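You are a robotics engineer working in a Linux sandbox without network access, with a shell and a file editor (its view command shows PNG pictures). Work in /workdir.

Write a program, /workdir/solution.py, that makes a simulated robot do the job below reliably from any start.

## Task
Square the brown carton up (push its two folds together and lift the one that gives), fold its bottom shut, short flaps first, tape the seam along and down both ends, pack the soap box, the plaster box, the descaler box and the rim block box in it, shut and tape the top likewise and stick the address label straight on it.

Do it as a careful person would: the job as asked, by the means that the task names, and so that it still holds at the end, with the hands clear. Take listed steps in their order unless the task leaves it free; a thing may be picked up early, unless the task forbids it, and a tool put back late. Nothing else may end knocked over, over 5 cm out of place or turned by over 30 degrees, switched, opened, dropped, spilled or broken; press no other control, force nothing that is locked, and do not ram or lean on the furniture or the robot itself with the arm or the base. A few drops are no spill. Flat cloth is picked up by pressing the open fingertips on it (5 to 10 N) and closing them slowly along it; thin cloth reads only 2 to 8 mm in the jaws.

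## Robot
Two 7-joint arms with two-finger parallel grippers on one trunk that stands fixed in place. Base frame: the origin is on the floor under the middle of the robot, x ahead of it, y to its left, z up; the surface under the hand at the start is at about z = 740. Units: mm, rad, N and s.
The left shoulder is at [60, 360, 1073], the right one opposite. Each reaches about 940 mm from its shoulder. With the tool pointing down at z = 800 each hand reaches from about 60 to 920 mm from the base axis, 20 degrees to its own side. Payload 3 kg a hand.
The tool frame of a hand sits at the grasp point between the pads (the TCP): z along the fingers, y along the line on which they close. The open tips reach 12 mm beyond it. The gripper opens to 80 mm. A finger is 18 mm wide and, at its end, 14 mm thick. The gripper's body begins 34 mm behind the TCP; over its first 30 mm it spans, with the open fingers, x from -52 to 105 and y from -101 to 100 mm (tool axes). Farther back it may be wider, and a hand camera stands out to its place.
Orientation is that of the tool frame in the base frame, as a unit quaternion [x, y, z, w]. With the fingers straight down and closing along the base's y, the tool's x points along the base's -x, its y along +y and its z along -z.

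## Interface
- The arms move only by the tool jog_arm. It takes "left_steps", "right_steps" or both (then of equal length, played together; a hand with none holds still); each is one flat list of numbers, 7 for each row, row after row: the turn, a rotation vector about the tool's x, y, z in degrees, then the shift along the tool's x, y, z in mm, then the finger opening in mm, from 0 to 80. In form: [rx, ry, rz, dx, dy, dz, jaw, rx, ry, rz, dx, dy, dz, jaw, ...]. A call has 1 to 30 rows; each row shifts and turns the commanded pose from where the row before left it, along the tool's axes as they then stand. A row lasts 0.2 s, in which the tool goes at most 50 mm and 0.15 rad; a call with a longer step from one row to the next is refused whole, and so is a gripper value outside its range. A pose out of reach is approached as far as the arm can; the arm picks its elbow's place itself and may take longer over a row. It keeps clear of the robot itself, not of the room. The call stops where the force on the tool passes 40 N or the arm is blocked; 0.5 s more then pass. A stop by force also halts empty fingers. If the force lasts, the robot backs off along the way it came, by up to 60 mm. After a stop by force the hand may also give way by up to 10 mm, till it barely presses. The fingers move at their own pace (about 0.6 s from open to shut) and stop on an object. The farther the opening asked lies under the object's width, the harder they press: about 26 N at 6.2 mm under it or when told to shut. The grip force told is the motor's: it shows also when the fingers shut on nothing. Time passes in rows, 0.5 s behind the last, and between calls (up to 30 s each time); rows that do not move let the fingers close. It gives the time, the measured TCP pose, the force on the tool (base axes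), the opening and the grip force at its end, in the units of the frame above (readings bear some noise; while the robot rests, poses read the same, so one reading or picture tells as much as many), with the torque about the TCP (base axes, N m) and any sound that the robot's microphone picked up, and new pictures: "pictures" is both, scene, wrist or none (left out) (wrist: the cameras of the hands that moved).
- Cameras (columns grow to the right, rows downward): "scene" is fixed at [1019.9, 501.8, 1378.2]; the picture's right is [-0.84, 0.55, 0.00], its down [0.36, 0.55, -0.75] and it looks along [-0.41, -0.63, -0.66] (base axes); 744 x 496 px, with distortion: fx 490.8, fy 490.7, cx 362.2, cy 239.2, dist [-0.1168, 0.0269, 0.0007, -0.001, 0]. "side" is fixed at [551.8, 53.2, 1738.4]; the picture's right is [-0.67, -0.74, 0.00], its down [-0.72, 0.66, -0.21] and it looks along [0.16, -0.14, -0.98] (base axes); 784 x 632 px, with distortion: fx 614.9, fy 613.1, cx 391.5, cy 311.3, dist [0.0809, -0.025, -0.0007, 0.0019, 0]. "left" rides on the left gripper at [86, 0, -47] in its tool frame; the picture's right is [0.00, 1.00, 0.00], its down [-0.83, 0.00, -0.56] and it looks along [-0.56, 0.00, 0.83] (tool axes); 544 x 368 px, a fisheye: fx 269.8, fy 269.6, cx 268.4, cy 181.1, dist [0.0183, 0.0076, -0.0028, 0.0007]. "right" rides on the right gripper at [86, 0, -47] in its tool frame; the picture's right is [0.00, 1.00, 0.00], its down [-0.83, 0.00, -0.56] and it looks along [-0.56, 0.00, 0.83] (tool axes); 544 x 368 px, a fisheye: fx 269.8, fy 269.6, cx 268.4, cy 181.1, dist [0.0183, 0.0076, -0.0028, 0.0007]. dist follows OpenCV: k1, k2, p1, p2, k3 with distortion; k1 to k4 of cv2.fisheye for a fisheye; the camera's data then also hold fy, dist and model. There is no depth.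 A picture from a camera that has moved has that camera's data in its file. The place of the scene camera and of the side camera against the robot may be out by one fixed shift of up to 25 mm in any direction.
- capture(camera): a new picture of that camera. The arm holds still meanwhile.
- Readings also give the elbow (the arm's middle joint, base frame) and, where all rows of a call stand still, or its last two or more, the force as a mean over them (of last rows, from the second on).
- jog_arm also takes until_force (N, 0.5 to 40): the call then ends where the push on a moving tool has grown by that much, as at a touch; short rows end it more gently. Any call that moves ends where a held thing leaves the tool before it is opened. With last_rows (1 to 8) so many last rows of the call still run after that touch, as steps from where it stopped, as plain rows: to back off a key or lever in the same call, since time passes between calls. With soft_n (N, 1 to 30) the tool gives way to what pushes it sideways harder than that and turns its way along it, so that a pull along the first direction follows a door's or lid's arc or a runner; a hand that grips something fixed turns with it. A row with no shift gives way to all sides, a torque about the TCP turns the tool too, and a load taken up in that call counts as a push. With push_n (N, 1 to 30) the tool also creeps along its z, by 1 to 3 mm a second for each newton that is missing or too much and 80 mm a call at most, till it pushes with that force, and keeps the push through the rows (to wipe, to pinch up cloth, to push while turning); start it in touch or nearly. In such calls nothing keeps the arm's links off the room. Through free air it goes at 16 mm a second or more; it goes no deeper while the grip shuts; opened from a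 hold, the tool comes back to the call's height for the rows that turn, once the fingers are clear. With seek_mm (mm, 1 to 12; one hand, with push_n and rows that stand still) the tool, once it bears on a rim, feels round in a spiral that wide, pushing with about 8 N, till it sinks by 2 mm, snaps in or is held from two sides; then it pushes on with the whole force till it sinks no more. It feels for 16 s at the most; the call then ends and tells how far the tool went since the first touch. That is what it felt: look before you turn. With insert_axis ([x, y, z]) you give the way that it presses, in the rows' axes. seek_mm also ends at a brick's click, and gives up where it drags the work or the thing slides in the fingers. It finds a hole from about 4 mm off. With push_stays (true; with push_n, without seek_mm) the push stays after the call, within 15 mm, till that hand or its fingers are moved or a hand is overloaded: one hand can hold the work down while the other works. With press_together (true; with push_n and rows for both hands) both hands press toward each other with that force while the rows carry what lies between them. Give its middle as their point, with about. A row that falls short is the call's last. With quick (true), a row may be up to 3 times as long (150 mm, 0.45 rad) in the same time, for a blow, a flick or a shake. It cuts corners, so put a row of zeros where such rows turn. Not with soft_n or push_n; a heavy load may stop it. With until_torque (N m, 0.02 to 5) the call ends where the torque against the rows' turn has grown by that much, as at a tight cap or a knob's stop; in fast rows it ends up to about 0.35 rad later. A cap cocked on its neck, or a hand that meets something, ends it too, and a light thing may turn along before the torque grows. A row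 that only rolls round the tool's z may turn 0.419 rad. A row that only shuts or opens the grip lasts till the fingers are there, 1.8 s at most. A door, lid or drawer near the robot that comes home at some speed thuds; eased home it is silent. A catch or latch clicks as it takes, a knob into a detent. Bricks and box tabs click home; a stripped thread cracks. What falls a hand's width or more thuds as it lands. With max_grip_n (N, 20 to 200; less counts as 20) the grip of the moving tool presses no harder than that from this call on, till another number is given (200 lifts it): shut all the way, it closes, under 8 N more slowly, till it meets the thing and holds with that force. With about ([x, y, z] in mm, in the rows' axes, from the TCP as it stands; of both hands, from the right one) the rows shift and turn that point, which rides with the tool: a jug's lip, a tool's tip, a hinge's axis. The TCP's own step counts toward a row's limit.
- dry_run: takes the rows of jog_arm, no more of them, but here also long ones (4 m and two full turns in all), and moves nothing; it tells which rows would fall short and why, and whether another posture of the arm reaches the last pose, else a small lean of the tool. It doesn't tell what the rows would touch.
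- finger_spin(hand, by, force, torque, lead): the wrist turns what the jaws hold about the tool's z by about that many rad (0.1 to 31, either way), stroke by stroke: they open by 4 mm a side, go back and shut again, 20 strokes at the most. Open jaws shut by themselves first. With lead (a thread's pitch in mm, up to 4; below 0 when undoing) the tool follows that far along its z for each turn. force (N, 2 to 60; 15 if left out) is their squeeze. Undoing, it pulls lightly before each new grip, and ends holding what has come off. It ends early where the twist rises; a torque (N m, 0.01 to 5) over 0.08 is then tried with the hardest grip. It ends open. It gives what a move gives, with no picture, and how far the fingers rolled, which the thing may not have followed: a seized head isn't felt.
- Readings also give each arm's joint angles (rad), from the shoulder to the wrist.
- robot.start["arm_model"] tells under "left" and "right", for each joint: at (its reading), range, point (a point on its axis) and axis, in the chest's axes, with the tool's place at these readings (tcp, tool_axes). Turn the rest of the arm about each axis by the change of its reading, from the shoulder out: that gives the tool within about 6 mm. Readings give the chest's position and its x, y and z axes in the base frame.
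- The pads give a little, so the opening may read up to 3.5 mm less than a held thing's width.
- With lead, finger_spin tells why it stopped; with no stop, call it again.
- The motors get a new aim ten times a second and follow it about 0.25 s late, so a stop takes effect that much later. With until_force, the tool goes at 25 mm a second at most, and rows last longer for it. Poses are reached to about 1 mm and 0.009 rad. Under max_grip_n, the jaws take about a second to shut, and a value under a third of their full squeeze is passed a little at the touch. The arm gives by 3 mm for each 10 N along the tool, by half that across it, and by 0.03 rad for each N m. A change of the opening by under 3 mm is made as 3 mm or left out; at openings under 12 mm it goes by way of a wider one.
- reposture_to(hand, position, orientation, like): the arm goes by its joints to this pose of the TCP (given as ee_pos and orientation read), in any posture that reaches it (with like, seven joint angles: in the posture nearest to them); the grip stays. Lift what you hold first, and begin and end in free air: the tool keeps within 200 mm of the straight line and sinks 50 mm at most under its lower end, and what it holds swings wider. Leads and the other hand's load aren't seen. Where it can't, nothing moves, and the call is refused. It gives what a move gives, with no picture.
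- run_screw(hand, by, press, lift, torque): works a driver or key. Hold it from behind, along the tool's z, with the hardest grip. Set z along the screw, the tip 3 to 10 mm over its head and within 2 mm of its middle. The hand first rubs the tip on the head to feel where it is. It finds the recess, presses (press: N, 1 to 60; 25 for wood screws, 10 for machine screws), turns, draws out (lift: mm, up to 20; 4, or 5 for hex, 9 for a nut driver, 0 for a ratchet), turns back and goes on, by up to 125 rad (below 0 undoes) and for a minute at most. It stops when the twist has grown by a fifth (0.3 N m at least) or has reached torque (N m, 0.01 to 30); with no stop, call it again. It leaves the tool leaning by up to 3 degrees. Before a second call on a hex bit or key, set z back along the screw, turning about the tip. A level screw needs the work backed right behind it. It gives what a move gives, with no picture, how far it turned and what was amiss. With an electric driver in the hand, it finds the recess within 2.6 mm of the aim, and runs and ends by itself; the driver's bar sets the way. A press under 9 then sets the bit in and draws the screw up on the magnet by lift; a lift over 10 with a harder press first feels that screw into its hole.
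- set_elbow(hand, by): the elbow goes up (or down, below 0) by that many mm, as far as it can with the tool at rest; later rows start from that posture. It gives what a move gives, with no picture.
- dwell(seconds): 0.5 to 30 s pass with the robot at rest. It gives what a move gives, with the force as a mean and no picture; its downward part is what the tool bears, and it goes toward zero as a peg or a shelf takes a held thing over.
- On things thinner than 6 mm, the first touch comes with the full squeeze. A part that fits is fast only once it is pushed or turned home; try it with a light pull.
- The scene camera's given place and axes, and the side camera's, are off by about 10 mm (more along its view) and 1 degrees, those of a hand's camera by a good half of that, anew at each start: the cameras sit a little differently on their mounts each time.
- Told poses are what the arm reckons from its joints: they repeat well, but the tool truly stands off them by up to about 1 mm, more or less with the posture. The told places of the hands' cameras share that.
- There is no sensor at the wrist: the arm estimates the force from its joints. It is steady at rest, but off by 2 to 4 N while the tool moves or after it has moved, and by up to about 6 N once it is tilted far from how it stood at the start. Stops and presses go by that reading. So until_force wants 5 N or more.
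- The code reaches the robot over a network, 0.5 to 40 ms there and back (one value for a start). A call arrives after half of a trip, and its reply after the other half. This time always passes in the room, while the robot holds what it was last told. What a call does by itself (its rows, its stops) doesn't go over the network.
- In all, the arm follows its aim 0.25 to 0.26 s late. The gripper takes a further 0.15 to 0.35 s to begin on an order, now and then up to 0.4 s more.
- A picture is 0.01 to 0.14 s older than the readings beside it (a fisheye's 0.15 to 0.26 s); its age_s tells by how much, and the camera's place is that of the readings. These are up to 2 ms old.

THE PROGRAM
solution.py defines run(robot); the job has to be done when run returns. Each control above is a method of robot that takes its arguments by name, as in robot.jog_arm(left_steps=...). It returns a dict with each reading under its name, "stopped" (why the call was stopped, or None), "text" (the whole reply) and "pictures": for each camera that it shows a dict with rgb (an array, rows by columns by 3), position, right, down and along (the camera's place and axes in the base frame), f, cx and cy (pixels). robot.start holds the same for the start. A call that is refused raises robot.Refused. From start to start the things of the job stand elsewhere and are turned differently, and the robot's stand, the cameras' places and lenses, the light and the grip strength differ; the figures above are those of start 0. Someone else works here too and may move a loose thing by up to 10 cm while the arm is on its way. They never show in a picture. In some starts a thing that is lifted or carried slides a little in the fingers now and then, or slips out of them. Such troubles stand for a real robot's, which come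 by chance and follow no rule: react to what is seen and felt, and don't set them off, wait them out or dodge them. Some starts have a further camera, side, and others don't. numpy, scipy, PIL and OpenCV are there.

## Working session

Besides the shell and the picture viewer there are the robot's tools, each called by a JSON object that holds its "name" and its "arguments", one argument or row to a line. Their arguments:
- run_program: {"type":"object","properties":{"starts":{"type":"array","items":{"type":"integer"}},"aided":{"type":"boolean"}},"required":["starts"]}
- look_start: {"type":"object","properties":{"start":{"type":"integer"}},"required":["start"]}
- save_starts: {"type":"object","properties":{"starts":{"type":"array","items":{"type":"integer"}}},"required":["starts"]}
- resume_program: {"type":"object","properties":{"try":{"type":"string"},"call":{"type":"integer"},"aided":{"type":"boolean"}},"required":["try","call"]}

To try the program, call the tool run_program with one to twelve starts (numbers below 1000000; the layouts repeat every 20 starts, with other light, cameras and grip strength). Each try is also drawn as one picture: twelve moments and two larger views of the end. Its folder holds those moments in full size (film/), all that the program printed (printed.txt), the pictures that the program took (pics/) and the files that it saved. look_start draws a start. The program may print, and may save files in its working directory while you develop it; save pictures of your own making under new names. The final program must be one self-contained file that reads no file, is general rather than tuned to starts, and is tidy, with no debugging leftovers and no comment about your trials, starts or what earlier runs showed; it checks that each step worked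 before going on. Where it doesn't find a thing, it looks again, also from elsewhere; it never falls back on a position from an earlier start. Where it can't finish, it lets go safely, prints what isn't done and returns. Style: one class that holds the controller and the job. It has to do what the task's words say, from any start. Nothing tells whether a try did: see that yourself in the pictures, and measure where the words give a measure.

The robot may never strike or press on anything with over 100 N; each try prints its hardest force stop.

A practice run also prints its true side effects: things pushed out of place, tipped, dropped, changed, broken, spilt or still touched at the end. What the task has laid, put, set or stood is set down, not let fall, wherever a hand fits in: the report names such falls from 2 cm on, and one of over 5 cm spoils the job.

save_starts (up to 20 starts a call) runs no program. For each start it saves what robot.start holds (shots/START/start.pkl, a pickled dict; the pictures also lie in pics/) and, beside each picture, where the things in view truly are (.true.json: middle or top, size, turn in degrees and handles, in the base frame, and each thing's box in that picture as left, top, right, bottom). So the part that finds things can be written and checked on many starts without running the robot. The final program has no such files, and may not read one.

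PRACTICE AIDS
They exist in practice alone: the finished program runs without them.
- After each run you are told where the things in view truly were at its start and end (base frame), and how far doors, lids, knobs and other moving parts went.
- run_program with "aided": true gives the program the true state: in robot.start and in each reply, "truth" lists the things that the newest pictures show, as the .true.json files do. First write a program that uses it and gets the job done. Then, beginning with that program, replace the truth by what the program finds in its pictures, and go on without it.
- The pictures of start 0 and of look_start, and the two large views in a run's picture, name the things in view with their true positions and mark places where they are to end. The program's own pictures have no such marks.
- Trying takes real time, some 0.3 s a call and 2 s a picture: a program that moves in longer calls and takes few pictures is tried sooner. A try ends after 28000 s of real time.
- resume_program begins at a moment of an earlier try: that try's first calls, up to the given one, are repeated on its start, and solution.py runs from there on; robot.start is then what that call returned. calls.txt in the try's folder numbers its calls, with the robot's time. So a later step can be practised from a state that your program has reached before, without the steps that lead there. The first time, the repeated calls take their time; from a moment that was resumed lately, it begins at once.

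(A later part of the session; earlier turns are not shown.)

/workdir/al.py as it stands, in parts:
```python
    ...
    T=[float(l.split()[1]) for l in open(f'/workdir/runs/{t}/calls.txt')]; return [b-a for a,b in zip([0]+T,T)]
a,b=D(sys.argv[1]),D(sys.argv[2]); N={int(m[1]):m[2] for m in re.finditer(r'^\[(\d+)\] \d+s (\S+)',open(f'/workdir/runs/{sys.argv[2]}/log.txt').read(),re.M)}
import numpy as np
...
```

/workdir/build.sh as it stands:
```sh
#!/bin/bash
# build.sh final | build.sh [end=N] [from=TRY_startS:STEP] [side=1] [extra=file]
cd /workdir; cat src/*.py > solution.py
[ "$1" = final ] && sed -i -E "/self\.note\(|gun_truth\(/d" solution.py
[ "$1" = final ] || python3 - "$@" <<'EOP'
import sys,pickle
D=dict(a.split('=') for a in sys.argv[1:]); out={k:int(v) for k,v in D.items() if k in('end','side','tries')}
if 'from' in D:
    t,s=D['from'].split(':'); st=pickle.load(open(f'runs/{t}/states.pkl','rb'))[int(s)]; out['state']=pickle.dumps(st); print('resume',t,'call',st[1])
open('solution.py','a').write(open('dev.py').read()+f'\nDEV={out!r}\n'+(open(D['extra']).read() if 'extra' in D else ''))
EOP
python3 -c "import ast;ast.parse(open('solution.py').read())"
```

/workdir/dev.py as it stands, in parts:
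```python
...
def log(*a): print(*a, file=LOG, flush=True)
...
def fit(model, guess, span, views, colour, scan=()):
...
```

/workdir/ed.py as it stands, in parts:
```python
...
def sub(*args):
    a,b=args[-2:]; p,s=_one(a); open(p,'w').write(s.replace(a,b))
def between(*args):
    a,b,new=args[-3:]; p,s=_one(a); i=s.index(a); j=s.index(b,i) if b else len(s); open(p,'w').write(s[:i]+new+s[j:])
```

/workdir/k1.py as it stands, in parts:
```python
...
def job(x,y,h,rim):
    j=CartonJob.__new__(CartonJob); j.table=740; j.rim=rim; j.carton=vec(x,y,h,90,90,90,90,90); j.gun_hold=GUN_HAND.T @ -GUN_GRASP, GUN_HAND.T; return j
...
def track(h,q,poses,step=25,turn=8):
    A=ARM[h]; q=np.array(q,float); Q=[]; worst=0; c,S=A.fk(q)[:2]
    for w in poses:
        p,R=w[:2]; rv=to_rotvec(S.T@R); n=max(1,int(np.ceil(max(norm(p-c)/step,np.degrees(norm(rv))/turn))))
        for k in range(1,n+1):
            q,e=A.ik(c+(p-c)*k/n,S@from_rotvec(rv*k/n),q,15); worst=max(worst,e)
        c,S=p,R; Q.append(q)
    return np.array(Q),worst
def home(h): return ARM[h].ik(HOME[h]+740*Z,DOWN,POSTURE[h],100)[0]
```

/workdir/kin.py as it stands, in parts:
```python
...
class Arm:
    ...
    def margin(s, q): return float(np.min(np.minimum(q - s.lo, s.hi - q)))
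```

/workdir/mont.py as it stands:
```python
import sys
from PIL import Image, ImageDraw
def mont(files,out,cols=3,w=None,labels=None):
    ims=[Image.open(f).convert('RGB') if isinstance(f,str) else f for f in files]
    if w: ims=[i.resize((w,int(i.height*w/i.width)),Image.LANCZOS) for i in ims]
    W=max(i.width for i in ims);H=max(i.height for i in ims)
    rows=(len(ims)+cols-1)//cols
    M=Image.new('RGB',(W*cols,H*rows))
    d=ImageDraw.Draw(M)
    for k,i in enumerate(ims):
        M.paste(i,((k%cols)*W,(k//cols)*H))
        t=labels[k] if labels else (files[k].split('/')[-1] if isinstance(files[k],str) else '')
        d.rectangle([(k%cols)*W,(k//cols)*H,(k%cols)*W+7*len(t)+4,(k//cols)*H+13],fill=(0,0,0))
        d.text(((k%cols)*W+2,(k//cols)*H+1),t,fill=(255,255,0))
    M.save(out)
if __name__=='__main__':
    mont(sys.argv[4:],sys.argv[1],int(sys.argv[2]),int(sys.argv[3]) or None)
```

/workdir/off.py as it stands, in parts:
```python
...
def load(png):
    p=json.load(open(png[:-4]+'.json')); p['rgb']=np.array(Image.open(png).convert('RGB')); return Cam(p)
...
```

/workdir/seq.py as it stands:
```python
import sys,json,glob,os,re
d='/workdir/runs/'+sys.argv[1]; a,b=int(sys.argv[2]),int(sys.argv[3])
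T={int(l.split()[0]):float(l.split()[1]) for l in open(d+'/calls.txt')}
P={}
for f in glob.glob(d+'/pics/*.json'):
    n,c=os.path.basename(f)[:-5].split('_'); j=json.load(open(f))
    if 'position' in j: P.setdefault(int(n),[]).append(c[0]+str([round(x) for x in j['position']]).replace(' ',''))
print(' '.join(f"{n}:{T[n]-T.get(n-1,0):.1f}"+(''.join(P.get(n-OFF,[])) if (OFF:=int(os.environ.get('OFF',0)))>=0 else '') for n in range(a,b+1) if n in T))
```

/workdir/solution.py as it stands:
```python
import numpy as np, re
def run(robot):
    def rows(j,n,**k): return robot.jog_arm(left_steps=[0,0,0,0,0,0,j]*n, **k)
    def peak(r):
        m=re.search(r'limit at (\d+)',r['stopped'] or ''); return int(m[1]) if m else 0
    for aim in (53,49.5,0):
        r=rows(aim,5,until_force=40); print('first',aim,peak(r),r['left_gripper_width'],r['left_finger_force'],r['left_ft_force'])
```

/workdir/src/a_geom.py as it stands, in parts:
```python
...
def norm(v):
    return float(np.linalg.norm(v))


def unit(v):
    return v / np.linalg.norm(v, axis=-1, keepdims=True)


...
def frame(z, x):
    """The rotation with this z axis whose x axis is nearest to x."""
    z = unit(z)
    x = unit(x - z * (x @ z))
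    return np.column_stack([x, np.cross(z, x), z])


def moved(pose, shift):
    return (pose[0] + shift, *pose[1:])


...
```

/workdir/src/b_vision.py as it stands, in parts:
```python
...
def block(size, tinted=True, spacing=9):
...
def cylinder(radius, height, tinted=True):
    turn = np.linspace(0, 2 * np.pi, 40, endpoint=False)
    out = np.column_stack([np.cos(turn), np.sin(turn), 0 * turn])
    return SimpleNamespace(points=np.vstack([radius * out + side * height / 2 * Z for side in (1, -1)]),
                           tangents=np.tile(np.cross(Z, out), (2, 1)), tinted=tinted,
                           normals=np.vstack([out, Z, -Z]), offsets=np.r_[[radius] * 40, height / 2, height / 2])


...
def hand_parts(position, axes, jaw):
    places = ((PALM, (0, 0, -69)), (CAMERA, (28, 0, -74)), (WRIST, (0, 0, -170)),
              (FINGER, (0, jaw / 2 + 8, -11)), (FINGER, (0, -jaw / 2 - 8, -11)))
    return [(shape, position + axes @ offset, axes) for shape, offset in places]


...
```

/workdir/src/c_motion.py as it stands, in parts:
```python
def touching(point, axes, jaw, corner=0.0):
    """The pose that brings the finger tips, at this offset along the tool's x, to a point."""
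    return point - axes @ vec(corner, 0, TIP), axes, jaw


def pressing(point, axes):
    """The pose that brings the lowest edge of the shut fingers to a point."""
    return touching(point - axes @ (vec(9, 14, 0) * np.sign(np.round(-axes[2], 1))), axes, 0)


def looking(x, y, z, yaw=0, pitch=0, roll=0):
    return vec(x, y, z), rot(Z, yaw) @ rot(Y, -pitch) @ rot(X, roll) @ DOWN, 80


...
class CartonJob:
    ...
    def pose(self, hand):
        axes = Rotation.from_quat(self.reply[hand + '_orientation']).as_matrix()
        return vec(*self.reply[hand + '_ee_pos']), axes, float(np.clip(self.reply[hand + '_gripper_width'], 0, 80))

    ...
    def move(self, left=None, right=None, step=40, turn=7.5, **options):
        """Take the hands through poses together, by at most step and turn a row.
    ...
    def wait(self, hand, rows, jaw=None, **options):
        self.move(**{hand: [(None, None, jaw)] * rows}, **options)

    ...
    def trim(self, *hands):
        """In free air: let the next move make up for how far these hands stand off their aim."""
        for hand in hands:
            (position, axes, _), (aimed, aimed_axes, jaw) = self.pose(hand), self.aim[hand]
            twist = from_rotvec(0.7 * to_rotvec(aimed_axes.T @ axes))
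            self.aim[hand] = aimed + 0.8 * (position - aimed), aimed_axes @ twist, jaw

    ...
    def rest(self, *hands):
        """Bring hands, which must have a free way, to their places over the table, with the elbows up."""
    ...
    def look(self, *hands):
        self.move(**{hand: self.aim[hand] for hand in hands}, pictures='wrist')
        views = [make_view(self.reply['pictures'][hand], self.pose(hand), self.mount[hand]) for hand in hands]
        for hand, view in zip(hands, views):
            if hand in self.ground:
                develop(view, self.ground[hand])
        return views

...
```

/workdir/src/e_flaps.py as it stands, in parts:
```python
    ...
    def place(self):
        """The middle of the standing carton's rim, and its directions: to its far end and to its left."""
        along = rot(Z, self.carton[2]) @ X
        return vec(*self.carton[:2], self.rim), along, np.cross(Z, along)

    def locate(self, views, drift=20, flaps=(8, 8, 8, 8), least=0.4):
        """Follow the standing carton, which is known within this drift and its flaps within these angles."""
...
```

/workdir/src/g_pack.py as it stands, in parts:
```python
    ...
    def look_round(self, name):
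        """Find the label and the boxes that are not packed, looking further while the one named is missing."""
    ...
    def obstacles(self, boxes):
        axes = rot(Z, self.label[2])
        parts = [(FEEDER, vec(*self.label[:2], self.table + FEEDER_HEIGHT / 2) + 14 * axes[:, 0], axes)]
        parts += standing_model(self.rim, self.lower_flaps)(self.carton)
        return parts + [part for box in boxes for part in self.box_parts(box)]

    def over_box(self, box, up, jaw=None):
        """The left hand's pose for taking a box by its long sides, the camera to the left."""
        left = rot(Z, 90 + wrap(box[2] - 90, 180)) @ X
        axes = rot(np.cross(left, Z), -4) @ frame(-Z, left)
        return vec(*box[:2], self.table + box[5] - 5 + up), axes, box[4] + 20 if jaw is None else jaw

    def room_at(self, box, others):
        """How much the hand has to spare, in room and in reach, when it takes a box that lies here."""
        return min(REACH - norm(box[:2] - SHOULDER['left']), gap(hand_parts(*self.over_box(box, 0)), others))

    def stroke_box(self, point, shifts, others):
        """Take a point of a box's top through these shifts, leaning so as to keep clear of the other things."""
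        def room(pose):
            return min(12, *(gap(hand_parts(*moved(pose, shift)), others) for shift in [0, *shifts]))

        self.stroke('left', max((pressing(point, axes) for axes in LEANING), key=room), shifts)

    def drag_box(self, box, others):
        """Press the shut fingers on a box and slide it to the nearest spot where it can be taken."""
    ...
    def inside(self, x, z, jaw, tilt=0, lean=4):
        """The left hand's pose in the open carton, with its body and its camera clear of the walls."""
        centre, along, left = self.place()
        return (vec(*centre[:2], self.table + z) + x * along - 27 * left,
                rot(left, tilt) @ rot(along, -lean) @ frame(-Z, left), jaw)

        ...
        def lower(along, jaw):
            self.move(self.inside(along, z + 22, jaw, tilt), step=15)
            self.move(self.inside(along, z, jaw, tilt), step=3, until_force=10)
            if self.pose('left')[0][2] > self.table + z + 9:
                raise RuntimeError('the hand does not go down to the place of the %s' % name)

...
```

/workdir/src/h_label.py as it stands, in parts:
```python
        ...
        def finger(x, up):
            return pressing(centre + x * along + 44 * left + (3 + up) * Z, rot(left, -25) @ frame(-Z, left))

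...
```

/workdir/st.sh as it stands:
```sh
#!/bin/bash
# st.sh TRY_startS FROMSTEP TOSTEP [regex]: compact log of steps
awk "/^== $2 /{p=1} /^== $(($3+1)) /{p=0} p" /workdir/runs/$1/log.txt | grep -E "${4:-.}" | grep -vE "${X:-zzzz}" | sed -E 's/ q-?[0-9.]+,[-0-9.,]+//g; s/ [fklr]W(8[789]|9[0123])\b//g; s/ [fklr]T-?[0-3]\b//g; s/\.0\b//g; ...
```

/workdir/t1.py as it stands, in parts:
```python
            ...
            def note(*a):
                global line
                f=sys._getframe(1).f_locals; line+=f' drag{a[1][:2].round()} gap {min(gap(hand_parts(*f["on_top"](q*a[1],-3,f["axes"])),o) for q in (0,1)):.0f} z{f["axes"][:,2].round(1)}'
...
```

```bash
cd /workdir
python3 - <<'E'
from ed import sub, between
sub('''        self.wait(hand, 3, width + 5, max_grip_n=newtons)
        if not self.move(**{hand: [(None, None, 0)] * 5}, until_force=40):
            self.wait(hand, 5, 0)
''','''        for jaw in (width + 5, width + 1.5, 0):
            if not self.move(**{hand: [(None, None, jaw)] * 5}, until_force=40, max_grip_n=newtons):
                self.wait(hand, 5, jaw)
''')
sub('''        self.move(**{hand: [moved(pose, 200 * Z)] * 5 + [moved(pose, 65 * Z)]}, max_grip_n=200)
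        self.trim(hand)
        if not self.move(**{hand: moved(pose, 10 * Z)}, step=5, until_force=10):
            raise RuntimeError('the fingers meet something on their way down')
''','''        self.move(**{hand: [moved(pose, 200 * Z)] * 5}, max_grip_n=200)
        self.let_down(hand, moved(pose, 65 * Z))
        self.trim(hand)
        self.let_down(hand, moved(pose, 10 * Z))
''')
sub('''    def stroke(self, hand, pose, shifts):''','''    def let_down(self, hand, pose):
        """Take a hand slowly to a pose in a narrow place."""
        if not self.move(**{hand: pose}, step=5, until_force=10):
            raise RuntimeError('the %s hand stopped on its way down' % hand)

    def stroke(self, hand, pose, shifts):''')
sub('''SHOULDER, REACH = {'left': vec(60, 360), 'right': vec(60, -360)}, 785
''','''SHOULDER, WRIST_REACH = {'left': vec(60, 360, 1073), 'right': vec(60, -360, 1073)}, 706
''')
sub('''LEANING = [rot(Z, yaw) @ rot(Y, -lean) @ turn
           for turn in (frame(-Z, Y), DOWN) for lean in (15, 25) for yaw in (0, -25, 25)]
''','''LEANING = [rot(Z, yaw) @ rot(Y, -lean) @ turn for lean in (15, 25)
           for turn, last in ((frame(-Z, Y), -80), (DOWN, -130)) for yaw in range(10, last, -12)]
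''')
sub('''                inward = 40 * stretched * unit(vec(*(SHOULDER[hand] - position[:2]), 0))''','''                inward = 40 * stretched * unit((SHOULDER[hand] - position) * (1, 1, 0))''')
sub('''def hand_parts(position, axes, jaw):
    places = ((PALM, (0, 0, -69)), (CAMERA, (28, 0, -74)), (WRIST, (0, 0, -170)),
              (FINGER, (0, jaw / 2 + 8, -11)), (FINGER, (0, -jaw / 2 - 8, -11)))
    return [(shape, position + axes @ offset, axes) for shape, offset in places]


''','')
sub('''PALM, CAMERA, WRIST, FINGER = block((62, 202, 70)), block((160, 50, 80)), cylinder(52, 120), block((18, 16, 46))
''','''PALM, CAMERA, FINGER = block((62, 202, 70)), block((160, 50, 80)), block((18, 16, 46))
WRIST, FOREARM = cylinder(52, 120), cylinder(46, 150)
''')
sub('''def riding_flaps(half, rest, last):''','''def left_arm_room(pose, others):
    """How much the left arm has to spare at a pose, in reach and in room beside these other parts."""
    position, axes, jaw = pose
    places = ((PALM, (0, 0, -69)), (CAMERA, (28, 0, -74)), (WRIST, (0, 0, -170)),
              (FINGER, (0, jaw / 2 + 8, -11)), (FINGER, (0, -jaw / 2 - 8, -11)))
    parts = [(shape, position + axes @ offset, axes) for shape, offset in places]
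    flange = position - 207 * axes[:, 2]
    link = frame(axes[:, 2], flange - SHOULDER['left'])
    joint = flange - 88 * link[:, 0]
    parts.append((FOREARM, joint + 30 * link[:, 1], link @ rot(X, 90)))
    return min(WRIST_REACH - norm(joint - SHOULDER['left']), gap(parts, others))


def riding_flaps(half, rest, last):''')
between('''    def room_at(self, box, others):''','''    def drag_box(self, box, others):''','''    def stroke_box(self, point, shifts, others):
        """Take a point of a box's top through these shifts, leaning so as to keep clear of the other things."""
        def room(pose):
            return min(20, *(left_arm_room(moved(pose, shift), others) for shift in [0, *shifts]))

        self.note('leaning', sorted(room(pressing(point, axes)) for axes in LEANING)[-3:])
        self.move((None, rot(Z, -45) @ DOWN))
        self.stroke('left', max((pressing(point, axes) for axes in LEANING), key=room), shifts)

''')
sub("self.room_at(places[-1], others) < spare","left_arm_room(self.over_box(places[-1], 0), others) < spare")
sub("self.note('room', name, self.room_at(box, others))","self.note('room', name, left_arm_room(self.over_box(box, 0), others))")
sub("elif self.room_at(box, others) < 2:","elif left_arm_room(self.over_box(box, 0), others) < 2:")
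E
cat ed.py; grep -n "def stroke_box" -B6 -A24 src/g_pack.py
```

```text
import glob
def _one(a):
    hits=[(p,s) for p in sorted(glob.glob('/workdir/src/*.py')) for s in [open(p).read()] for _ in range(s.count(a))]
    assert len(hits)==1,(len(hits),a); return hits[0]
def sub(*args):
    a,b=args[-2:]; p,s=_one(a); open(p,'w').write(s.replace(a,b))
def between(*args):
    a,b,new=args[-3:]; p,s=_one(a); i=s.index(a); j=s.index(b,i) if b else len(s); open(p,'w').write(s[:i]+new+s[j:])
42-    def over_box(self, box, up, jaw=None):
43-        """The left hand's pose for taking a box by its long sides, the camera to the left."""
44-        left = rot(Z, 90 + wrap(box[2] - 90, 180)) @ X
45-        axes = rot(np.cross(left, Z), -4) @ frame(-Z, left)
46-        return vec(*box[:2], self.table + box[5] - 5 + up), axes, box[4] + 20 if jaw is None else jaw
47-
48:    def stroke_box(self, point, shifts, others):
49-        """Take a point of a box's top through these shifts, leaning so as to keep clear of the other things."""
50-        def room(pose):
51-            return min(20, *(left_arm_room(moved(pose, shift), others) for shift in [0, *shifts]))
52-
53-        self.note('leaning', sorted(room(pressing(point, axes)) for axes in LEANING)[-3:])
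54-        self.move((None, rot(Z, -45) @ DOWN))
55-        self.stroke('left', max((pressing(point, axes) for axes in LEANING), key=room), shifts)
56-
57-    def drag_box(self, box, others):
58-        """Press the shut fingers on a box and slide it to the nearest spot where it can be taken."""
59-        def free(shift, spare):
60-            places = [box + part * np.r_[shift, 0, 0, 0] for part in np.linspace(0, 1, 6)]
61-            if places[-1][0] < 630 or left_arm_room(self.over_box(places[-1], 0), others) < spare:
62-                return False
63-            gaps = [gap(self.box_parts(place), others) for place in places]
64-            return min(gaps) >= min(8, gaps[0])
65-
66-        shifts = [reach * rot(Z, turn) @ X for reach in range(20, 200, 15) for turn in range(0, 360, 20)]
67-        shift = next((shift for spare in (14, 5) for shift in shifts if free(shift, spare)), None)
68-        if shift is None:
69-            raise RuntimeError('there is no room to take a box')
70-        self.stroke_box(vec(*box[:2], self.table + box[5]) - 6 * unit(shift), [shift], others)
71-
72-    def topple_box(self, box, others):
```

```bash
cd /workdir && cat > x4.py <<'E'
from k1 import *
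import json,glob,time,sys
A=ARM['left']
def layout(s):
    T={}
    for x in glob.glob(f'/workdir/shots/{s}/pics/*.true.json')+glob.glob(f'/workdir/shots/{s}/*.true.json'):
        d=json.load(open(x)); d=d if isinstance(d,list) else d.get('things',d)
        for t in d: T[t['name']]=t
    return {n:np.r_[T[n]['centre'][:2],T[n]['yaw']+180,BOXES[n][1]] for n in BOXES}, np.r_[T['address label']['centre'][:2],T['address label']['yaw']+90]
def sim(boxes,label,verbose=True):
    j=job(638,-140,-19,842); j.lower_flaps=90; j.carton[4:]=(-3,0,-2,0); j.label=label; out=[]; worst=99
    j.note=lambda *a:None; j.move=lambda *a,**k:True
    for name in BOXES:
        box=boxes.pop(name)
        for it in range(5):
            others=j.obstacles(boxes.values()); r=left_arm_room(j.over_box(box,0),others)
            if r>=2: out.append(f'{name[:4]} {r:.0f}'); break
            def stroke(hand,pose,shifts):
                i=[k for k,a in enumerate(LEANING) if a is pose[1]][0]; rm=min(left_arm_room(moved(pose,s),others) for s in [0,*shifts])
                Q,w=track('left',home('left'),[looking(690,210,1000,-35,-6),(vec(690,210,1000),rot(Z,-45)@DOWN),moved(pose,200*Z),pose,moved(pose,shifts[0]),moved(pose,shifts[0]+200*Z)])
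                out.append(f'{name[:4]} {r:.0f} DRAG[{i}] room {rm:.0f} by {shifts[0][0]:.0f},{shifts[0][1]:.0f} err {w:.0f} m{min(A.margin(q) for q in Q):.1f} q4 {Q[:,3].min():.2f}'); box[:2]+=shifts[0][:2]
                nonlocal worst; worst=min(worst,rm)
            j.stroke=stroke
            try: j.drag_box(box,others)
            except RuntimeError as e: out.append(f'{name} {r:.0f} NO ROOM'); worst=-99; break
        j.carton[:3]+=(1.2,5,-.6)
    return worst,out
if __name__=='__main__':
  for s in range(9):
    t=time.time(); w,o=sim(*layout(s)); print(s,f'{time.time()-t:.1f}s',' | '.join(o))
E
python3 x4.py
```

```text
0 0.7s rim  31 | desc 4 | plas -16 DRAG[10] room 23 by 38,32 err 0 m0.8 q4 1.43 | plas 15 | soap -6 DRAG[24] room 17 by -27,22 err 0 m0.7 q4 1.65 | soap 19
1 0.9s rim  33 | desc 5 | plas -11 DRAG[9] room 28 by -27,22 err 0 m0.8 q4 1.50 | plas 19 | soap -47 DRAG[23] room -5 by -96,80 err 0 m0.5 q4 0.98 | soap 22
2 0.5s rim  6 | desc 9 | plas -22 DRAG[29] room 9 by -16,94 err 0 m0.6 q4 1.65 | plas 26 | soap 3
3 0.9s rim  32 | desc 9 | plas -22 DRAG[21] room 21 by -50,42 err 0 m0.7 q4 1.59 | plas 16 | soap -19 DRAG[16] room -4 by -73,61 err 0 m0.4 q4 0.78 | soap 16
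4 0.3s rim  22 | desc 5 | plas 10 | soap -2 DRAG[35] room 11 by 6,34 err 0 m0.8 q4 1.57 | soap 16
5 0.4s rim  10 | desc 17 | plas 33 | soap -19 DRAG[23] room 8 by -89,32 err 0 m0.6 q4 1.45 | soap 18
6 1.2s rim  38 | desc -2 DRAG[38] room 10 by 19,108 err 0 m0.9 q4 1.65 | desc 28 | plas -23 DRAG[0] room 9 by -22,123 err 0 m0.7 q4 1.29 | plas 17 | soap 3
7 0.5s rim  29 | desc 7 | plas 12 | soap -19 DRAG[2] room 6 by -50,0 err 0 m0.6 q4 1.12 | soap 16
8 0.8s rim  15 | desc 7 | plas -0 DRAG[11] room 22 by 10,17 err 0 m0.8 q4 1.54 | plas 17 | soap -19 DRAG[23] room 10 by -61,22 err 0 m0.7 q4 1.40 | soap 15
```

```bash
cd /workdir && cat > x5.py <<'E'
import x4
from x4 import *
import k1
opts=[(lean,way,spin) for lean in (15,25) for way in range(0,-121,-15) for spin in range(-150,31,15)]
L=[rot(Z,w)@rot(Y,-l)@rot(Z,s-w)@DOWN for l,w,s in opts]
LEANING[:]=L
for s in range(9):
    t=time.time(); w,o=sim(*layout(s)); print(s,f'{time.time()-t:.1f}s',' | '.join(re.sub(r'\[(\d+)\]',lambda m:str(opts[int(m[1])]),x) for x in o if 'DRAG' in x))
E
python3 x5.py
```

```text
0 3.1s plas -16 DRAG(15, 0, -30) room 23 by 38,32 err 0 m0.8 q4 1.41 | soap -6 DRAG(25, -60, -120) room 22 by -27,22 err 0 m0.8 q4 1.60
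1 3.4s plas -11 DRAG(15, 0, -30) room 21 by -27,22 err 0 m0.8 q4 1.47 | soap -47 DRAG(25, -45, 15) room 5 by -96,80 err 0 m0.5 q4 0.92
2 1.8s plas -22 DRAG(25, -15, 0) room 10 by -16,94 err 0 m0.6 q4 1.65
3 3.3s plas -22 DRAG(25, 0, -150) room 22 by -50,42 err 0 m0.7 q4 1.55 | soap -19 DRAG(25, -60, -90) room 2 by -73,61 err 0 m0.5 q4 1.11
4 1.5s soap -2 DRAG(25, -75, -135) room 25 by 6,34 err 0 m0.7 q4 1.55
5 1.6s soap -19 DRAG(25, -15, -30) room 13 by -89,32 err 0 m0.6 q4 1.47
6 4.1s desc -2 DRAG(25, -90, -105) room 8 by 19,108 err 0 m0.9 q4 1.65 | plas -23 DRAG(25, 0, -120) room 14 by -22,123 err 0 m0.7 q4 1.43
7 1.5s soap -19 DRAG(25, -75, 30) room 14 by -50,0 err 0 m0.6 q4 1.17
8 3.2s plas -0 DRAG(15, 0, -30) room 20 by 10,17 err 0 m0.8 q4 1.52 | soap -19 DRAG(25, -30, -75) room 14 by -61,22 err 0 m0.7 q4 1.40
```

```bash
cd /workdir && python3 - <<'E'
from ed import sub, between
sub('''LEANING = [rot(Z, yaw) @ rot(Y, -lean) @ turn for lean in (15, 25)
           for turn, last in ((frame(-Z, Y), -80), (DOWN, -130)) for yaw in range(10, last, -12)]
''','''LEANING = [rot(Z, way) @ rot(Y, -lean) @ rot(Z, spin - way) @ DOWN
           for lean, way, spin in product((15, 25), range(0, -121, -15), range(-150, 31, 15))]
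''')
sub('''        if not self.move(**{hand: pose}, step=5, until_force=10):
            raise RuntimeError('the %s hand stopped on its way down' % hand)''','''        if not self.move(**{hand: route}, step=5, until_force=14):
            raise RuntimeError('the %s hand stopped on its way down' % hand)''')
sub('''    def let_down(self, hand, pose):
        """Take a hand slowly to a pose in a narrow place."""''','''    def let_down(self, hand, route):
        """Take a hand slowly into a narrow place."""''')
sub('''        self.move([self.over_box(box, 220), self.over_box(box, 65)])
''','''        self.move(self.over_box(box, 220))
        self.let_down('left', self.over_box(box, 65))
''')
sub('''        self.move(self.over_box(box, 30), step=15)
        if not self.move(self.over_box(box, 0), step=5, until_force=10):
            raise RuntimeError('the fingers meet something beside the %s' % name)
''','''        self.let_down('left', self.over_box(box, 0))
''')
sub('''            self.move(self.inside(along, z + 22, jaw, tilt), step=15)
''','''            self.let_down('left', [self.inside(0, 150, jaw), self.inside(along, z + 22, jaw, tilt)])
''')
sub('''            self.move(self.inside(0, 150, 76), step=15)
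            lower(''','''            lower(''')
sub('''        self.locate(self.look('right'), 8)
        self.move([self.inside(0, 245, 0), self.inside(0, 150, 0)], step=15)
''','''        self.locate(self.look('right'), 15)
        self.move(self.inside(0, 245, 0), step=15)
''')
sub('''        self.note('leaning', sorted(room(pressing(point, axes)) for axes in LEANING)[-3:])
''','''        self.note('leaning', max(room(pressing(point, axes)) for axes in LEANING))
''')
E
./build.sh from=096_start201:9 end=10; ./build.sh from=096_start203:9 end=10; ./build.sh from=096_start206:7 end=10; ./build.sh from=096_start201:9 end=10
```

```text
resume 096_start201 call 254
resume 096_start203 call 254
resume 096_start206 call 203
resume 096_start201 call 254
```

{"name": "resume_program", "arguments": {
  "try": "096_start201",
  "call": 254,
  "aided": true
}}

```text
start 201: the program ran to its end; ended at 625 s after 39 calls; force stops 0; side effects: none; picture: runs/102_start201/film.png
truly, at the start (base frame, mm): brown carton middle [718.0, -209.0, 742.0], turned -72.0 degrees; soap box middle [816.0, 4.0, 755.0], turned -110.0 degrees; brown carton inside top [675.0, -223.0, 828.0], turned -72.0 degrees; plaster box middle [777.0, 166.0, 753.0], turned -106.0 degrees; descaler box middle [682.0, 33.0, 757.0], turned -87.0 degrees; rim block box middle [655.0, 186.0, 756.0], turned -81.0 degrees; address label middle [916.0, 106.0, 815.0], turned -103.0 degrees; brown carton back bottom flap middle [679.0, -400.0, 752.0], turned to 0.0 degrees (shut 90.0, open 0.0); brown carton front bottom flap middle [628.0, -238.0, 742.0], turned to 0.0 degrees (shut 90.0, open 0.0); brown carton left bottom flap middle [621.0, -203.0, 749.0], turned to 0.0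 degrees (shut 90.0, open 0.0); brown carton right bottom flap middle [693.0, -432.0, 745.0], turned to -0.0 degrees (shut 90.0, open 0.0); brown carton back wall middle [769.0, -371.0, 752.0], turned to 178.0 degrees (shut 90.0, open 0.0); brown carton left wall middle [707.0, -176.0, 749.0], turned to 2.0 degrees (shut 90.0, open 0.0); brown carton right wall middle [779.0, -405.0, 745.0], turned to 2.0 degrees (shut 90.0, open 0.0); brown carton back top flap middle [858.0, -343.0, 752.0], turned to 0.0 degrees (shut 90.0, open 0.0); brown carton front top flap middle [807.0, -181.0, 742.0], turned to 0.0 degrees (shut 90.0, open 0.0)
truly, at the end (base frame, mm): brown carton middle [669.0, -38.0, 792.0], turned -21.0 degrees; soap box middle [631.0, -144.0, 819.0], turned -111.0 degrees; brown carton inside top [638.0, -119.0, 748.0], turned -21.0 degrees; plaster box middle [633.0, -146.0, 791.0], turned -111.0 degrees; descaler box middle [632.0, -146.0, 761.0], turned -110.0 degrees; rim block box middle [715.0, -178.0, 763.0], turned -111.0 degrees; address label middle [916.0, 106.0, 815.0], turned -103.0 degrees; brown carton back top flap middle [612.0, -201.0, 886.0], turned to 0.8 degrees (shut 90.0, open 0.0); brown carton front top flap middle [670.0, -37.0, 886.0], turned to -1.5 degrees (shut 90.0, open 0.0); brown carton left top flap middle [527.0, -76.0, 882.0], turned to 0.0 degrees (shut 90.0, open 0.0); brown carton right top flap middle [753.0, -164.0, 882.0], turned to 1.3 degrees (shut 90.0, open 0.0); brown carton back wall middle [611.0, -202.0, 792.0], turned to 92.0 degrees (shut 90.0, open 0.0); brown carton left wall middle [527.0, -76.0, 792.0], turned to 88.0 degrees (shut 90.0, open 0.0); brown carton right wall middle [754.0, -164.0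, 792.0], turned to 88.0 degrees (shut 90.0, open 0.0); brown carton back bottom flap middle [627.0, -162.0, 742.0], turned to 90.1 degrees (shut 90.0, open 0.0); brown carton front bottom flap middle [654.0, -78.0, 742.0], turned to 90.1 degrees (shut 90.0, open 0.0)
truly, parts that move: brown carton back bottom flap turns from 90 (shut) to 0 (open) degrees: 0 at the start, -1 to 90.3 on the way, 90.1 at the end; brown carton front bottom flap turns from 90 (shut) to 0 (open) degrees: 0 at the start, -0.4 to 90.3 on the way, 90.1 at the end; brown carton left bottom flap turns from 90 (shut) to 0 (open) degrees: 0 at the start, 0 to 124.6 on the way, 89.9 at the end; brown carton right bottom flap turns from 90 (shut) to 0 (open) degrees: -0 at the start, -0 to 139 on the way, 89.9 at the end; brown carton back wall turns from 90 (shut) to 0 (open) degrees: 178 at the start, 53.7 to 178 on the way, 92 at the end; brown carton left wall turns from 90 (shut) to 0 (open) degrees: 2 at the start, 2 to 126.3 on the way, 88 at the end; brown carton right wall turns from 90 (shut) to 0 (open) degrees: 2 at the start, 2 to 126.3 on the way, 88 at the end; brown carton back top flap turns from 90 (shut) to 0 (open) degrees: 0 at the start, -1.4 to 2.3 on the way, 0.8 at the end
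```

```bash
cd /workdir && X="look_round|find_level" ./st.sh 102_start201 9 9 | sed -E 's/ [fklr][BT]-?[0-9]+//g' | cut -c1-150; echo; python3 seq.py 095_start209 420 438; ls runs/095_start209/pics | grep png | tail -12
```

```text
== 9 pack the soap box
255 put_in |r 560,-400,1040 F-0,-1,-0 w80 h-21 c=640.5,-122
  NOTE room soap box -48.5
  NOTE leaning 4.1
264 stroke_box |l 740,20,1001 F0,0,-0 w80 h-21
265 stroke |l 829,-6,990 F0,1,-0 w0 h-21 c=640.5,-122
266 let_down |l 828,-8,855 F0,0,0 w0 h-21 c=640.5,-122
267 let_down |l 829,-7,798 F0,0,1 w0 h-21
268 stroke STOP:row 9 (left hand): changed by as much as was asked|l 830,-6,788 F1,-0,1 w0 h-21
269 stroke |l 734,74,788 F1,-0,2 w0 h-21
270 stroke |l 734,73,1007 F1,0,-1 w0 h-21 c=639.5,-122.5
  NOTE room soap box 13.4
275 take_box |l 730,80,985 F-0,1,-0 w74 h-21 c=639.5,-122.5
276 let_down |l 728,79,835 F2,-0,-0 w74 h-21 c=639.5,-122.5
277 let_down |l 728,79,830 F1,1,-0 w74 h-21
278 take_box |l 728,79,830 F1,1,-1 w74 h-21
  FIT9 take_box purple 727.8,80.7,25.6 q0.92 soap box=729,82,755/-154 
279 let_down |l 727,81,764 F-0,-0,0 w74 h-21
280 shut |l 727,81,764 F-0,-0,0 w59 h-21
281 shut |l 727,81,764 F-0,-0,0 w56 h-21
282 shut |l 727,81,764 F0,-0,-0 w54 h-21
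283 take_box |l 726,81,979 F-0,1,-2 w54 h-21 c=639.5,-122.5
284 put_in |l 629,-144,984 F1,0,-2 w54 h-21 c=639.5,-122.5
285 put_in |r 560,-400,1040 F1,0,-1 w80 h-21 c=639.5,-122.5
  FIT10 locate 641.3,-119.9,-21,91.4,-3.6,0.8,-0.1,-0.7 q0.90 h-21 c=639.5,-122.5
286 put_in |l 630,-144,984 F0,1,-2 w54 h-21 c=639.5,-122.5
287 let_down |l 629,-146,850 F0,0,-1 w54 h-21 c=639.5,-122
288 lower |l 629,-146,828 F1,0,-1 w54 h-21 c=640,-121
289 put_in |l 629,-145,828 F1,-1,-0 w68 h-21 c=640,-120
290 put_in |l 629,-146,974 F0,-1,0 w68 h-21 c=640,-120
291 see_inside |l 629,-146,975 F1,-0,0 w80 |r 560,-400,1040 F0,-1,-1 w80 h-21 c=640,-120
292 see_inside |l 629,-146,975 F1,-0,0 w80 |r 560,-400,1040 F0,-1,-1 w80 h-21 c=640,-120
  FIT11 locate 641.9,-117.6,-21.5,91.4,-4.7,0.2,0.3,-1.3 q0.78 h-21 c=640,-120
  FIT12 see_inside purple 630.3,-145.5,68.6 q0.70 soap box=631,-144,819/-111 
  NOTE packed soap box -0.6,-30.2 0.7
== done; resume step 10 at call 292

420:1.4 421:0.7 422:2.2 423:2.1 424:1.1 425:1.1 426:2.1 427:1.1 428:1.1 429:2.1 430:1.2 431:0.9 432:1.3 433:0.7 434:3.6 435:1.1 436:1.1 437:0.7 438:0.7
391_right.png
401_left.png
403_left.png
408_left.png
453_left.png
456_right.png
460_left.png
462_left.png
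464_left.png
469_left.png
476_left.png
488_left.png
```

```bash
cd /workdir && python3 - <<'E'
from ed import sub, between
sub('''        self.move((None, rot(Z, -45) @ DOWN))
        self.stroke('left\'''','''        self.stroke('left\'''')
sub('''            boxes = self.look_round(name)
''','''            boxes = self.look_round(name)
            self.move((None, rot(Z, -45) @ DOWN))
''')
sub("self.stroke_box(vec(*box[:2], self.table + box[5]) - 6 * unit(shift), [shift], others)","self.stroke_box(vec(*box[:2], self.table + box[5]), [shift], others)")
E
ls runs/095_start208/pics | grep png | tail -4; python3 mont.py v/m.png 4 440 $(ls runs/095_start209/pics/*.png | tail -4) $(ls runs/095_start208/pics/*.png | tail -4)
```

```text
467_left.png
472_left.png
478_left.png
491_left.png
```

View /workdir/v/m.png

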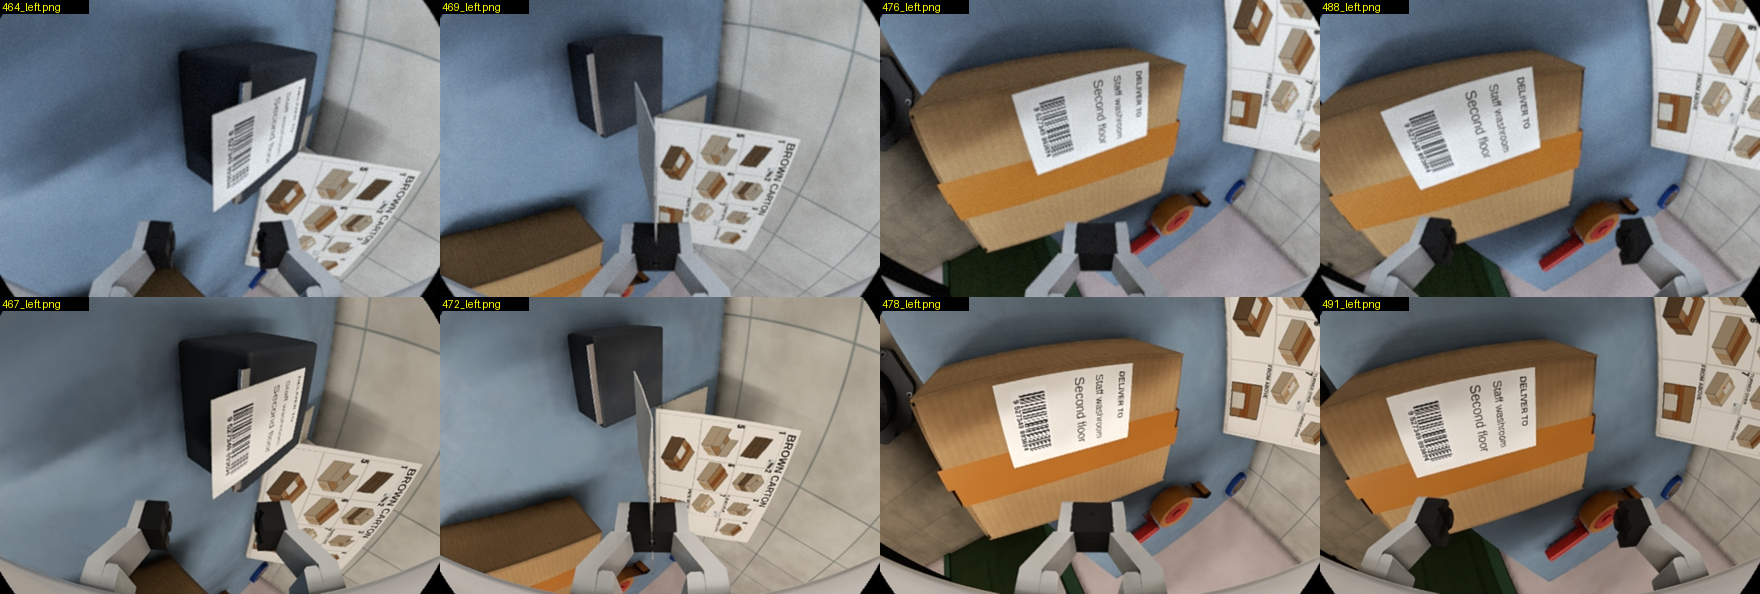

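```bash
cd /workdir && sed -n 157,225p src/b_vision.py; python3 - <<'E'
from k1 import *
j=job(680,-183,-19,842); centre,along,left=j.place()
out=rot(Z,-10)@X
start=touching(vec(895,70,985)-100*out,frame(out-Z,np.cross(Z,out)),0)
q0,_=track('left',home('left'),[start])
show=(centre+90*left-20*along+230*Z, frame(-Z,along+0.0*left),0)
for sp in (0,20,45):
    show=(centre+70*left+220*Z, frame(-Z,rot(Z,sp)@along),0)
    Q,w=track('left',q0[-1],[show]); print(sp,show[0],Q,w)
for p in (looking(640,-330,1020,71,35),looking(680,-340,1020,90,35)):
    Q,w=track('right',home('right'),[p]); print(Q,w, p[0]+p[1]@vec(86,0,-47), p[1]@vec(-.56,0,.83))
E
```

```text
def visible_edges(parts, view):
    """The edge points that a view shows: numbers, pixels, normals, and the side that the colour is on."""
    points = edge_points(parts)
    pixels = project(view, points)
    along = project(view, points + np.vstack([shape.tangents @ axes.T for shape, _, axes in parts])) - pixels
    away = np.linalg.norm(points - view.origin, axis=1)
    shown = np.flatnonzero((lookup(view.free, pixels) > 0) & (np.linalg.norm(along, axis=1) * away > 60))
    distance, _ = first_hit(parts, view.origin, unit(points[shown] - view.origin))
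    shown = shown[distance > away[shown] - 0.7]
    normals = unit(along[shown][:, ::-1] * [1, -1])
    sides = [first_hit(parts, view.origin, camera_rays(view, pixels[shown] + step * normals) @ view.axes.T)[1]
             for step in (1.2, -1.2)]
    return shown, pixels[shown], normals, sides[0] - sides[1]


def evidence(view, colour, pixels, normals, sides, offsets):
    """How much the picture looks like the model's edge, at these offsets across each edge point."""
    across = pixels[:, None] + normals[:, None] * offsets[:, None]
    doubled = np.column_stack([normals[:, 0] ** 2 - normals[:, 1] ** 2, 2 * normals[:, 0] * normals[:, 1]])
    edge = np.maximum((lookup(view.edges, across) * doubled[:, None]).sum(axis=2), 0)
    image, step = tint(view, colour), 2.5 * normals[:, None]
    change = sides[:, None] * (lookup(image, across + step) - lookup(image, across - step))
    return edge * np.where(sides[:, None] == 0, 0.5, 0.4 + 1.6 * np.maximum(change, 0))


def judge(model, params, views, colour):
    """The net support for a model's edges, and the share of its outline that is really there."""
    support, outline = 0, []
    parts = model(params)
    for view in views:
        _, pixels, normals, sides = visible_edges(parts, view)
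        if len(pixels):
            found = evidence(view, colour, pixels, normals, sides, np.linspace(-1.5, 1.5, 5)).max(axis=1)
            support += (found - np.where(sides == 0, 0.15, 0.6)).sum()
            outline += list(found[sides != 0] > 0.6)
    return support, sum(outline) / (len(outline) + 5)


def refine(model, params, span, views, colour):
    """The best parameters within about this span, with the model's motion taken as linear."""
    parts = model(params)
    free = np.flatnonzero(span)
    nudged = np.array([edge_points(model(params + 0.1 * span * np.eye(len(span))[i])) for i in free])
    seen = [(view, *visible_edges(parts, view)) for view in views]
    seen = [entry for entry in seen if len(entry[1])]
    if not seen:
        return params
    slopes = np.hstack([10 * ((project(view, nudged[:, shown]) - pixels) * normals).sum(axis=2)
                        for view, shown, pixels, normals, _ in seen])
    reach = np.clip(2 * np.percentile(np.linalg.norm(slopes, axis=0), 90), 4, 70)
    offsets = np.linspace(-reach, reach, 161)
    profiles = np.vstack([evidence(view, colour, *edges, offsets) for view, _, *edges in seen])
    profiles = gaussian_filter1d(profiles, 4, axis=1)
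    profiles[:, [0, -1]] = 0
    profiles /= profiles.max(axis=1).mean() + 1e-6
    rows, random = np.arange(len(profiles)), np.random.default_rng(0)
    trials = random.uniform(-1, 1, (1500, len(free))) * random.uniform(0, 1, (1500, 1)) ** 0.3
    for width in (0.2, 0.12, 0.07, 0.04, 0.02, 0):
        columns = np.clip(np.rint(80 + trials @ slopes * (80 / reach)), 0, 160).astype(int)
        order = np.argsort((trials ** 2).sum(axis=1) - profiles[rows, columns].sum(axis=1))
        best = trials[order[:12]]
        changed = random.random((360, len(free))) < max(0.5, 1 / len(free))
        trials = np.vstack([best, np.repeat(best, 30, axis=0) + changed * random.normal(0, width, changed.shape)])
    result = params.copy()
    result[free] += best.mean(axis=0) * span[free]
    return result


def fit(model, guess, span, views, colour, scan=()):
0 [ 702.79 -116.81 1062.  ] [[ 0.58  1.    0.18  0.56 -0.15  1.59 -2.79]] 22.525063909259856
20 [ 702.79 -116.81 1062.  ] [[ 0.61  1.18  0.29  0.23 -0.28  1.71 -2.46]] 29.53151595707547
45 [ 702.79 -116.81 1062.  ] [[ 0.5   0.93  0.31  0.72 -0.25  1.49 -1.97]] 29.88532434937664
[[-0.05  0.11 -0.03  2.13  0.79  0.9  -1.83]] 0.016970025991218735 [ 608.29 -422.1  1009.17] [ 0.3   0.88 -0.36]
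[[-0.16  0.32  0.04  1.82  0.65  1.18 -2.  ]] 0.011998102931630776 [ 680.   -437.41 1009.17] [ 0.    0.93 -0.36]
```

```bash
cd /workdir && python3 - <<'E'
from ed import sub, between
between('''    def lay_label(self):''','''        def finger(x, up):''','''    def measure_label(self):
        """Let the label hang before the right hand's camera: how it has shifted and turned in the fingers."""
        def model(p):
            turned = axes @ rot(X, p[3]) @ rot(Y, p[2])
            return [(SHEET, position + axes @ vec(p[0], 0, TIP + p[1]) + (LABEL[0] / 2 - PINCH) * turned[:, 2], turned)]

        self.move((vec(630, -10, self.rim + 190), frame(-Z, X)), looking(630, -215, self.rim + 150, 90, 48), step=15)
        self.wait('left', 5)
        position, axes, _ = self.pose('left')
        found, share = fit(model, (0, 4, 0, 0), (12, 16, 14, 8), self.look('right'), 'white')
        self.rest('right')
        if share < 0.35:
            raise RuntimeError('the label is not between the fingers')
        return vec(found[0], 0, found[1]), rot(Y, found[2])

    def lay_label(self):
        """Let the label's hanging end down on the left flap, lay the rest after it and press it on."""
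        def pose(x, z, tilt, jaw=0):
            axes = frame(cos(tilt) * along - sin(tilt) * Z, left) @ turn.T
            point = centre + x * along + 44 * left + (3 + z) * Z + min(jaw, 4) * (sin(tilt) * along + cos(tilt) * Z)
            return touching(point - axes @ shift, axes, jaw)

''')
sub('''        centre, along, left = self.place()
        self.move([pose(-10, 150, 45), pose(0, 110, 45)], step=15)''','''        centre, along, left = self.place()
        shift, turn = self.measure_label()
        self.move([pose(-10, 150, 45), pose(0, 110, 45)], step=15)''')
sub("(forward + 17 - LABEL[0] / 2)","(forward + PINCH - LABEL[0] / 2)")
sub("LABEL, FEEDER_HEIGHT = (114, 76, 1), 75","LABEL, PINCH, FEEDER_HEIGHT = (114, 76, 1), 17, 75")
sub("FEEDER = block((144, 120, FEEDER_HEIGHT + 2))","SHEET, FEEDER = block((LABEL[1], 1, LABEL[0]), spacing=5), block((144, 120, FEEDER_HEIGHT + 2))")
E
cat > x2.py <<'E'
_run=run
def run(robot):
    first,n,state=pickle.loads(DEV['state'])
    state['aim']={h:(vec(*robot.start[h+'_ee_pos']),Rotation.from_quat(robot.start[h+'_orientation']).as_matrix(),j) for h,j in zip(HANDS,(0,80))}
    T={t['name']:t for t in robot.capture(camera='scene')['truth']+robot.capture(camera='left')['truth']}
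    c=T['brown carton']; log(state['carton'],c,T.get('address label'))
    state['carton'][2]=c['yaw']; state['carton'][:2]=vec(*c['centre'][:2])-83.3*(rot(Z,c['yaw'])@Y)[:2]; log(state['carton'])
    DEV['state']=pickle.dumps((first,n,state)); _run(robot)
E
./build.sh from=096_start209:15 extra=x2.py end=16; sed -n 405,421p runs/095_start209/calls.txt | awk '{printf "%s:%.1f ", $1, $2-p; p=$2}'; awk '/^== 14 /{p=1} /^== 16 /{p=0} p' runs/096_start209/log.txt | grep "^\[" | cut -d'|' -f1 | tr '\n' ' '
```

```text
resume 096_start209 call 417
405:875.5 406:0.7 407:1.5 408:0.7 409:3.6 410:0.7 411:2.2 412:2.3 413:5.5 414:1.9 415:0.7 416:4.4 417:5.7 418:1.3 419:4.5 420:1.4 421:0.7 [407] 893s look_round:1278  [408] 893s look_round:1279  [409] 895s look_round:1278  [410] 896s look_round:1279  [411] 899s peel_label:1472  [412] 900s peel_label:1474  [413] 902s peel_label:1478  [414] 905s peel_label:1479  [415] 910s peel_label:1480  [416] 912s peel_label:1481  [417] 913s peel_label:1482  [418] 917s lay_label:1496  [419] 923s lay_label:1498  [420] 924s lay_label:1500  [421] 929s lay_label:1501  [422] 930s lay_label:1502  [423] 931s lay_label:1504  [424] 933s lay_label:1509  [425] 935s lay_label:1510  [426] 936s lay_label:1512  [427] 938s lay_label:1509  [428] 940s lay_label:1510  [429] 941s lay_label:1512  [430] 942s lay_label:1509  [431] 944s lay_label:1510  [432] 945s lay_label:1512  [433] 946s lay_label:1513  [434] 947s lay_label:1514  [435] 948s lay_label:1515  [436] 952s rest:634  
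```

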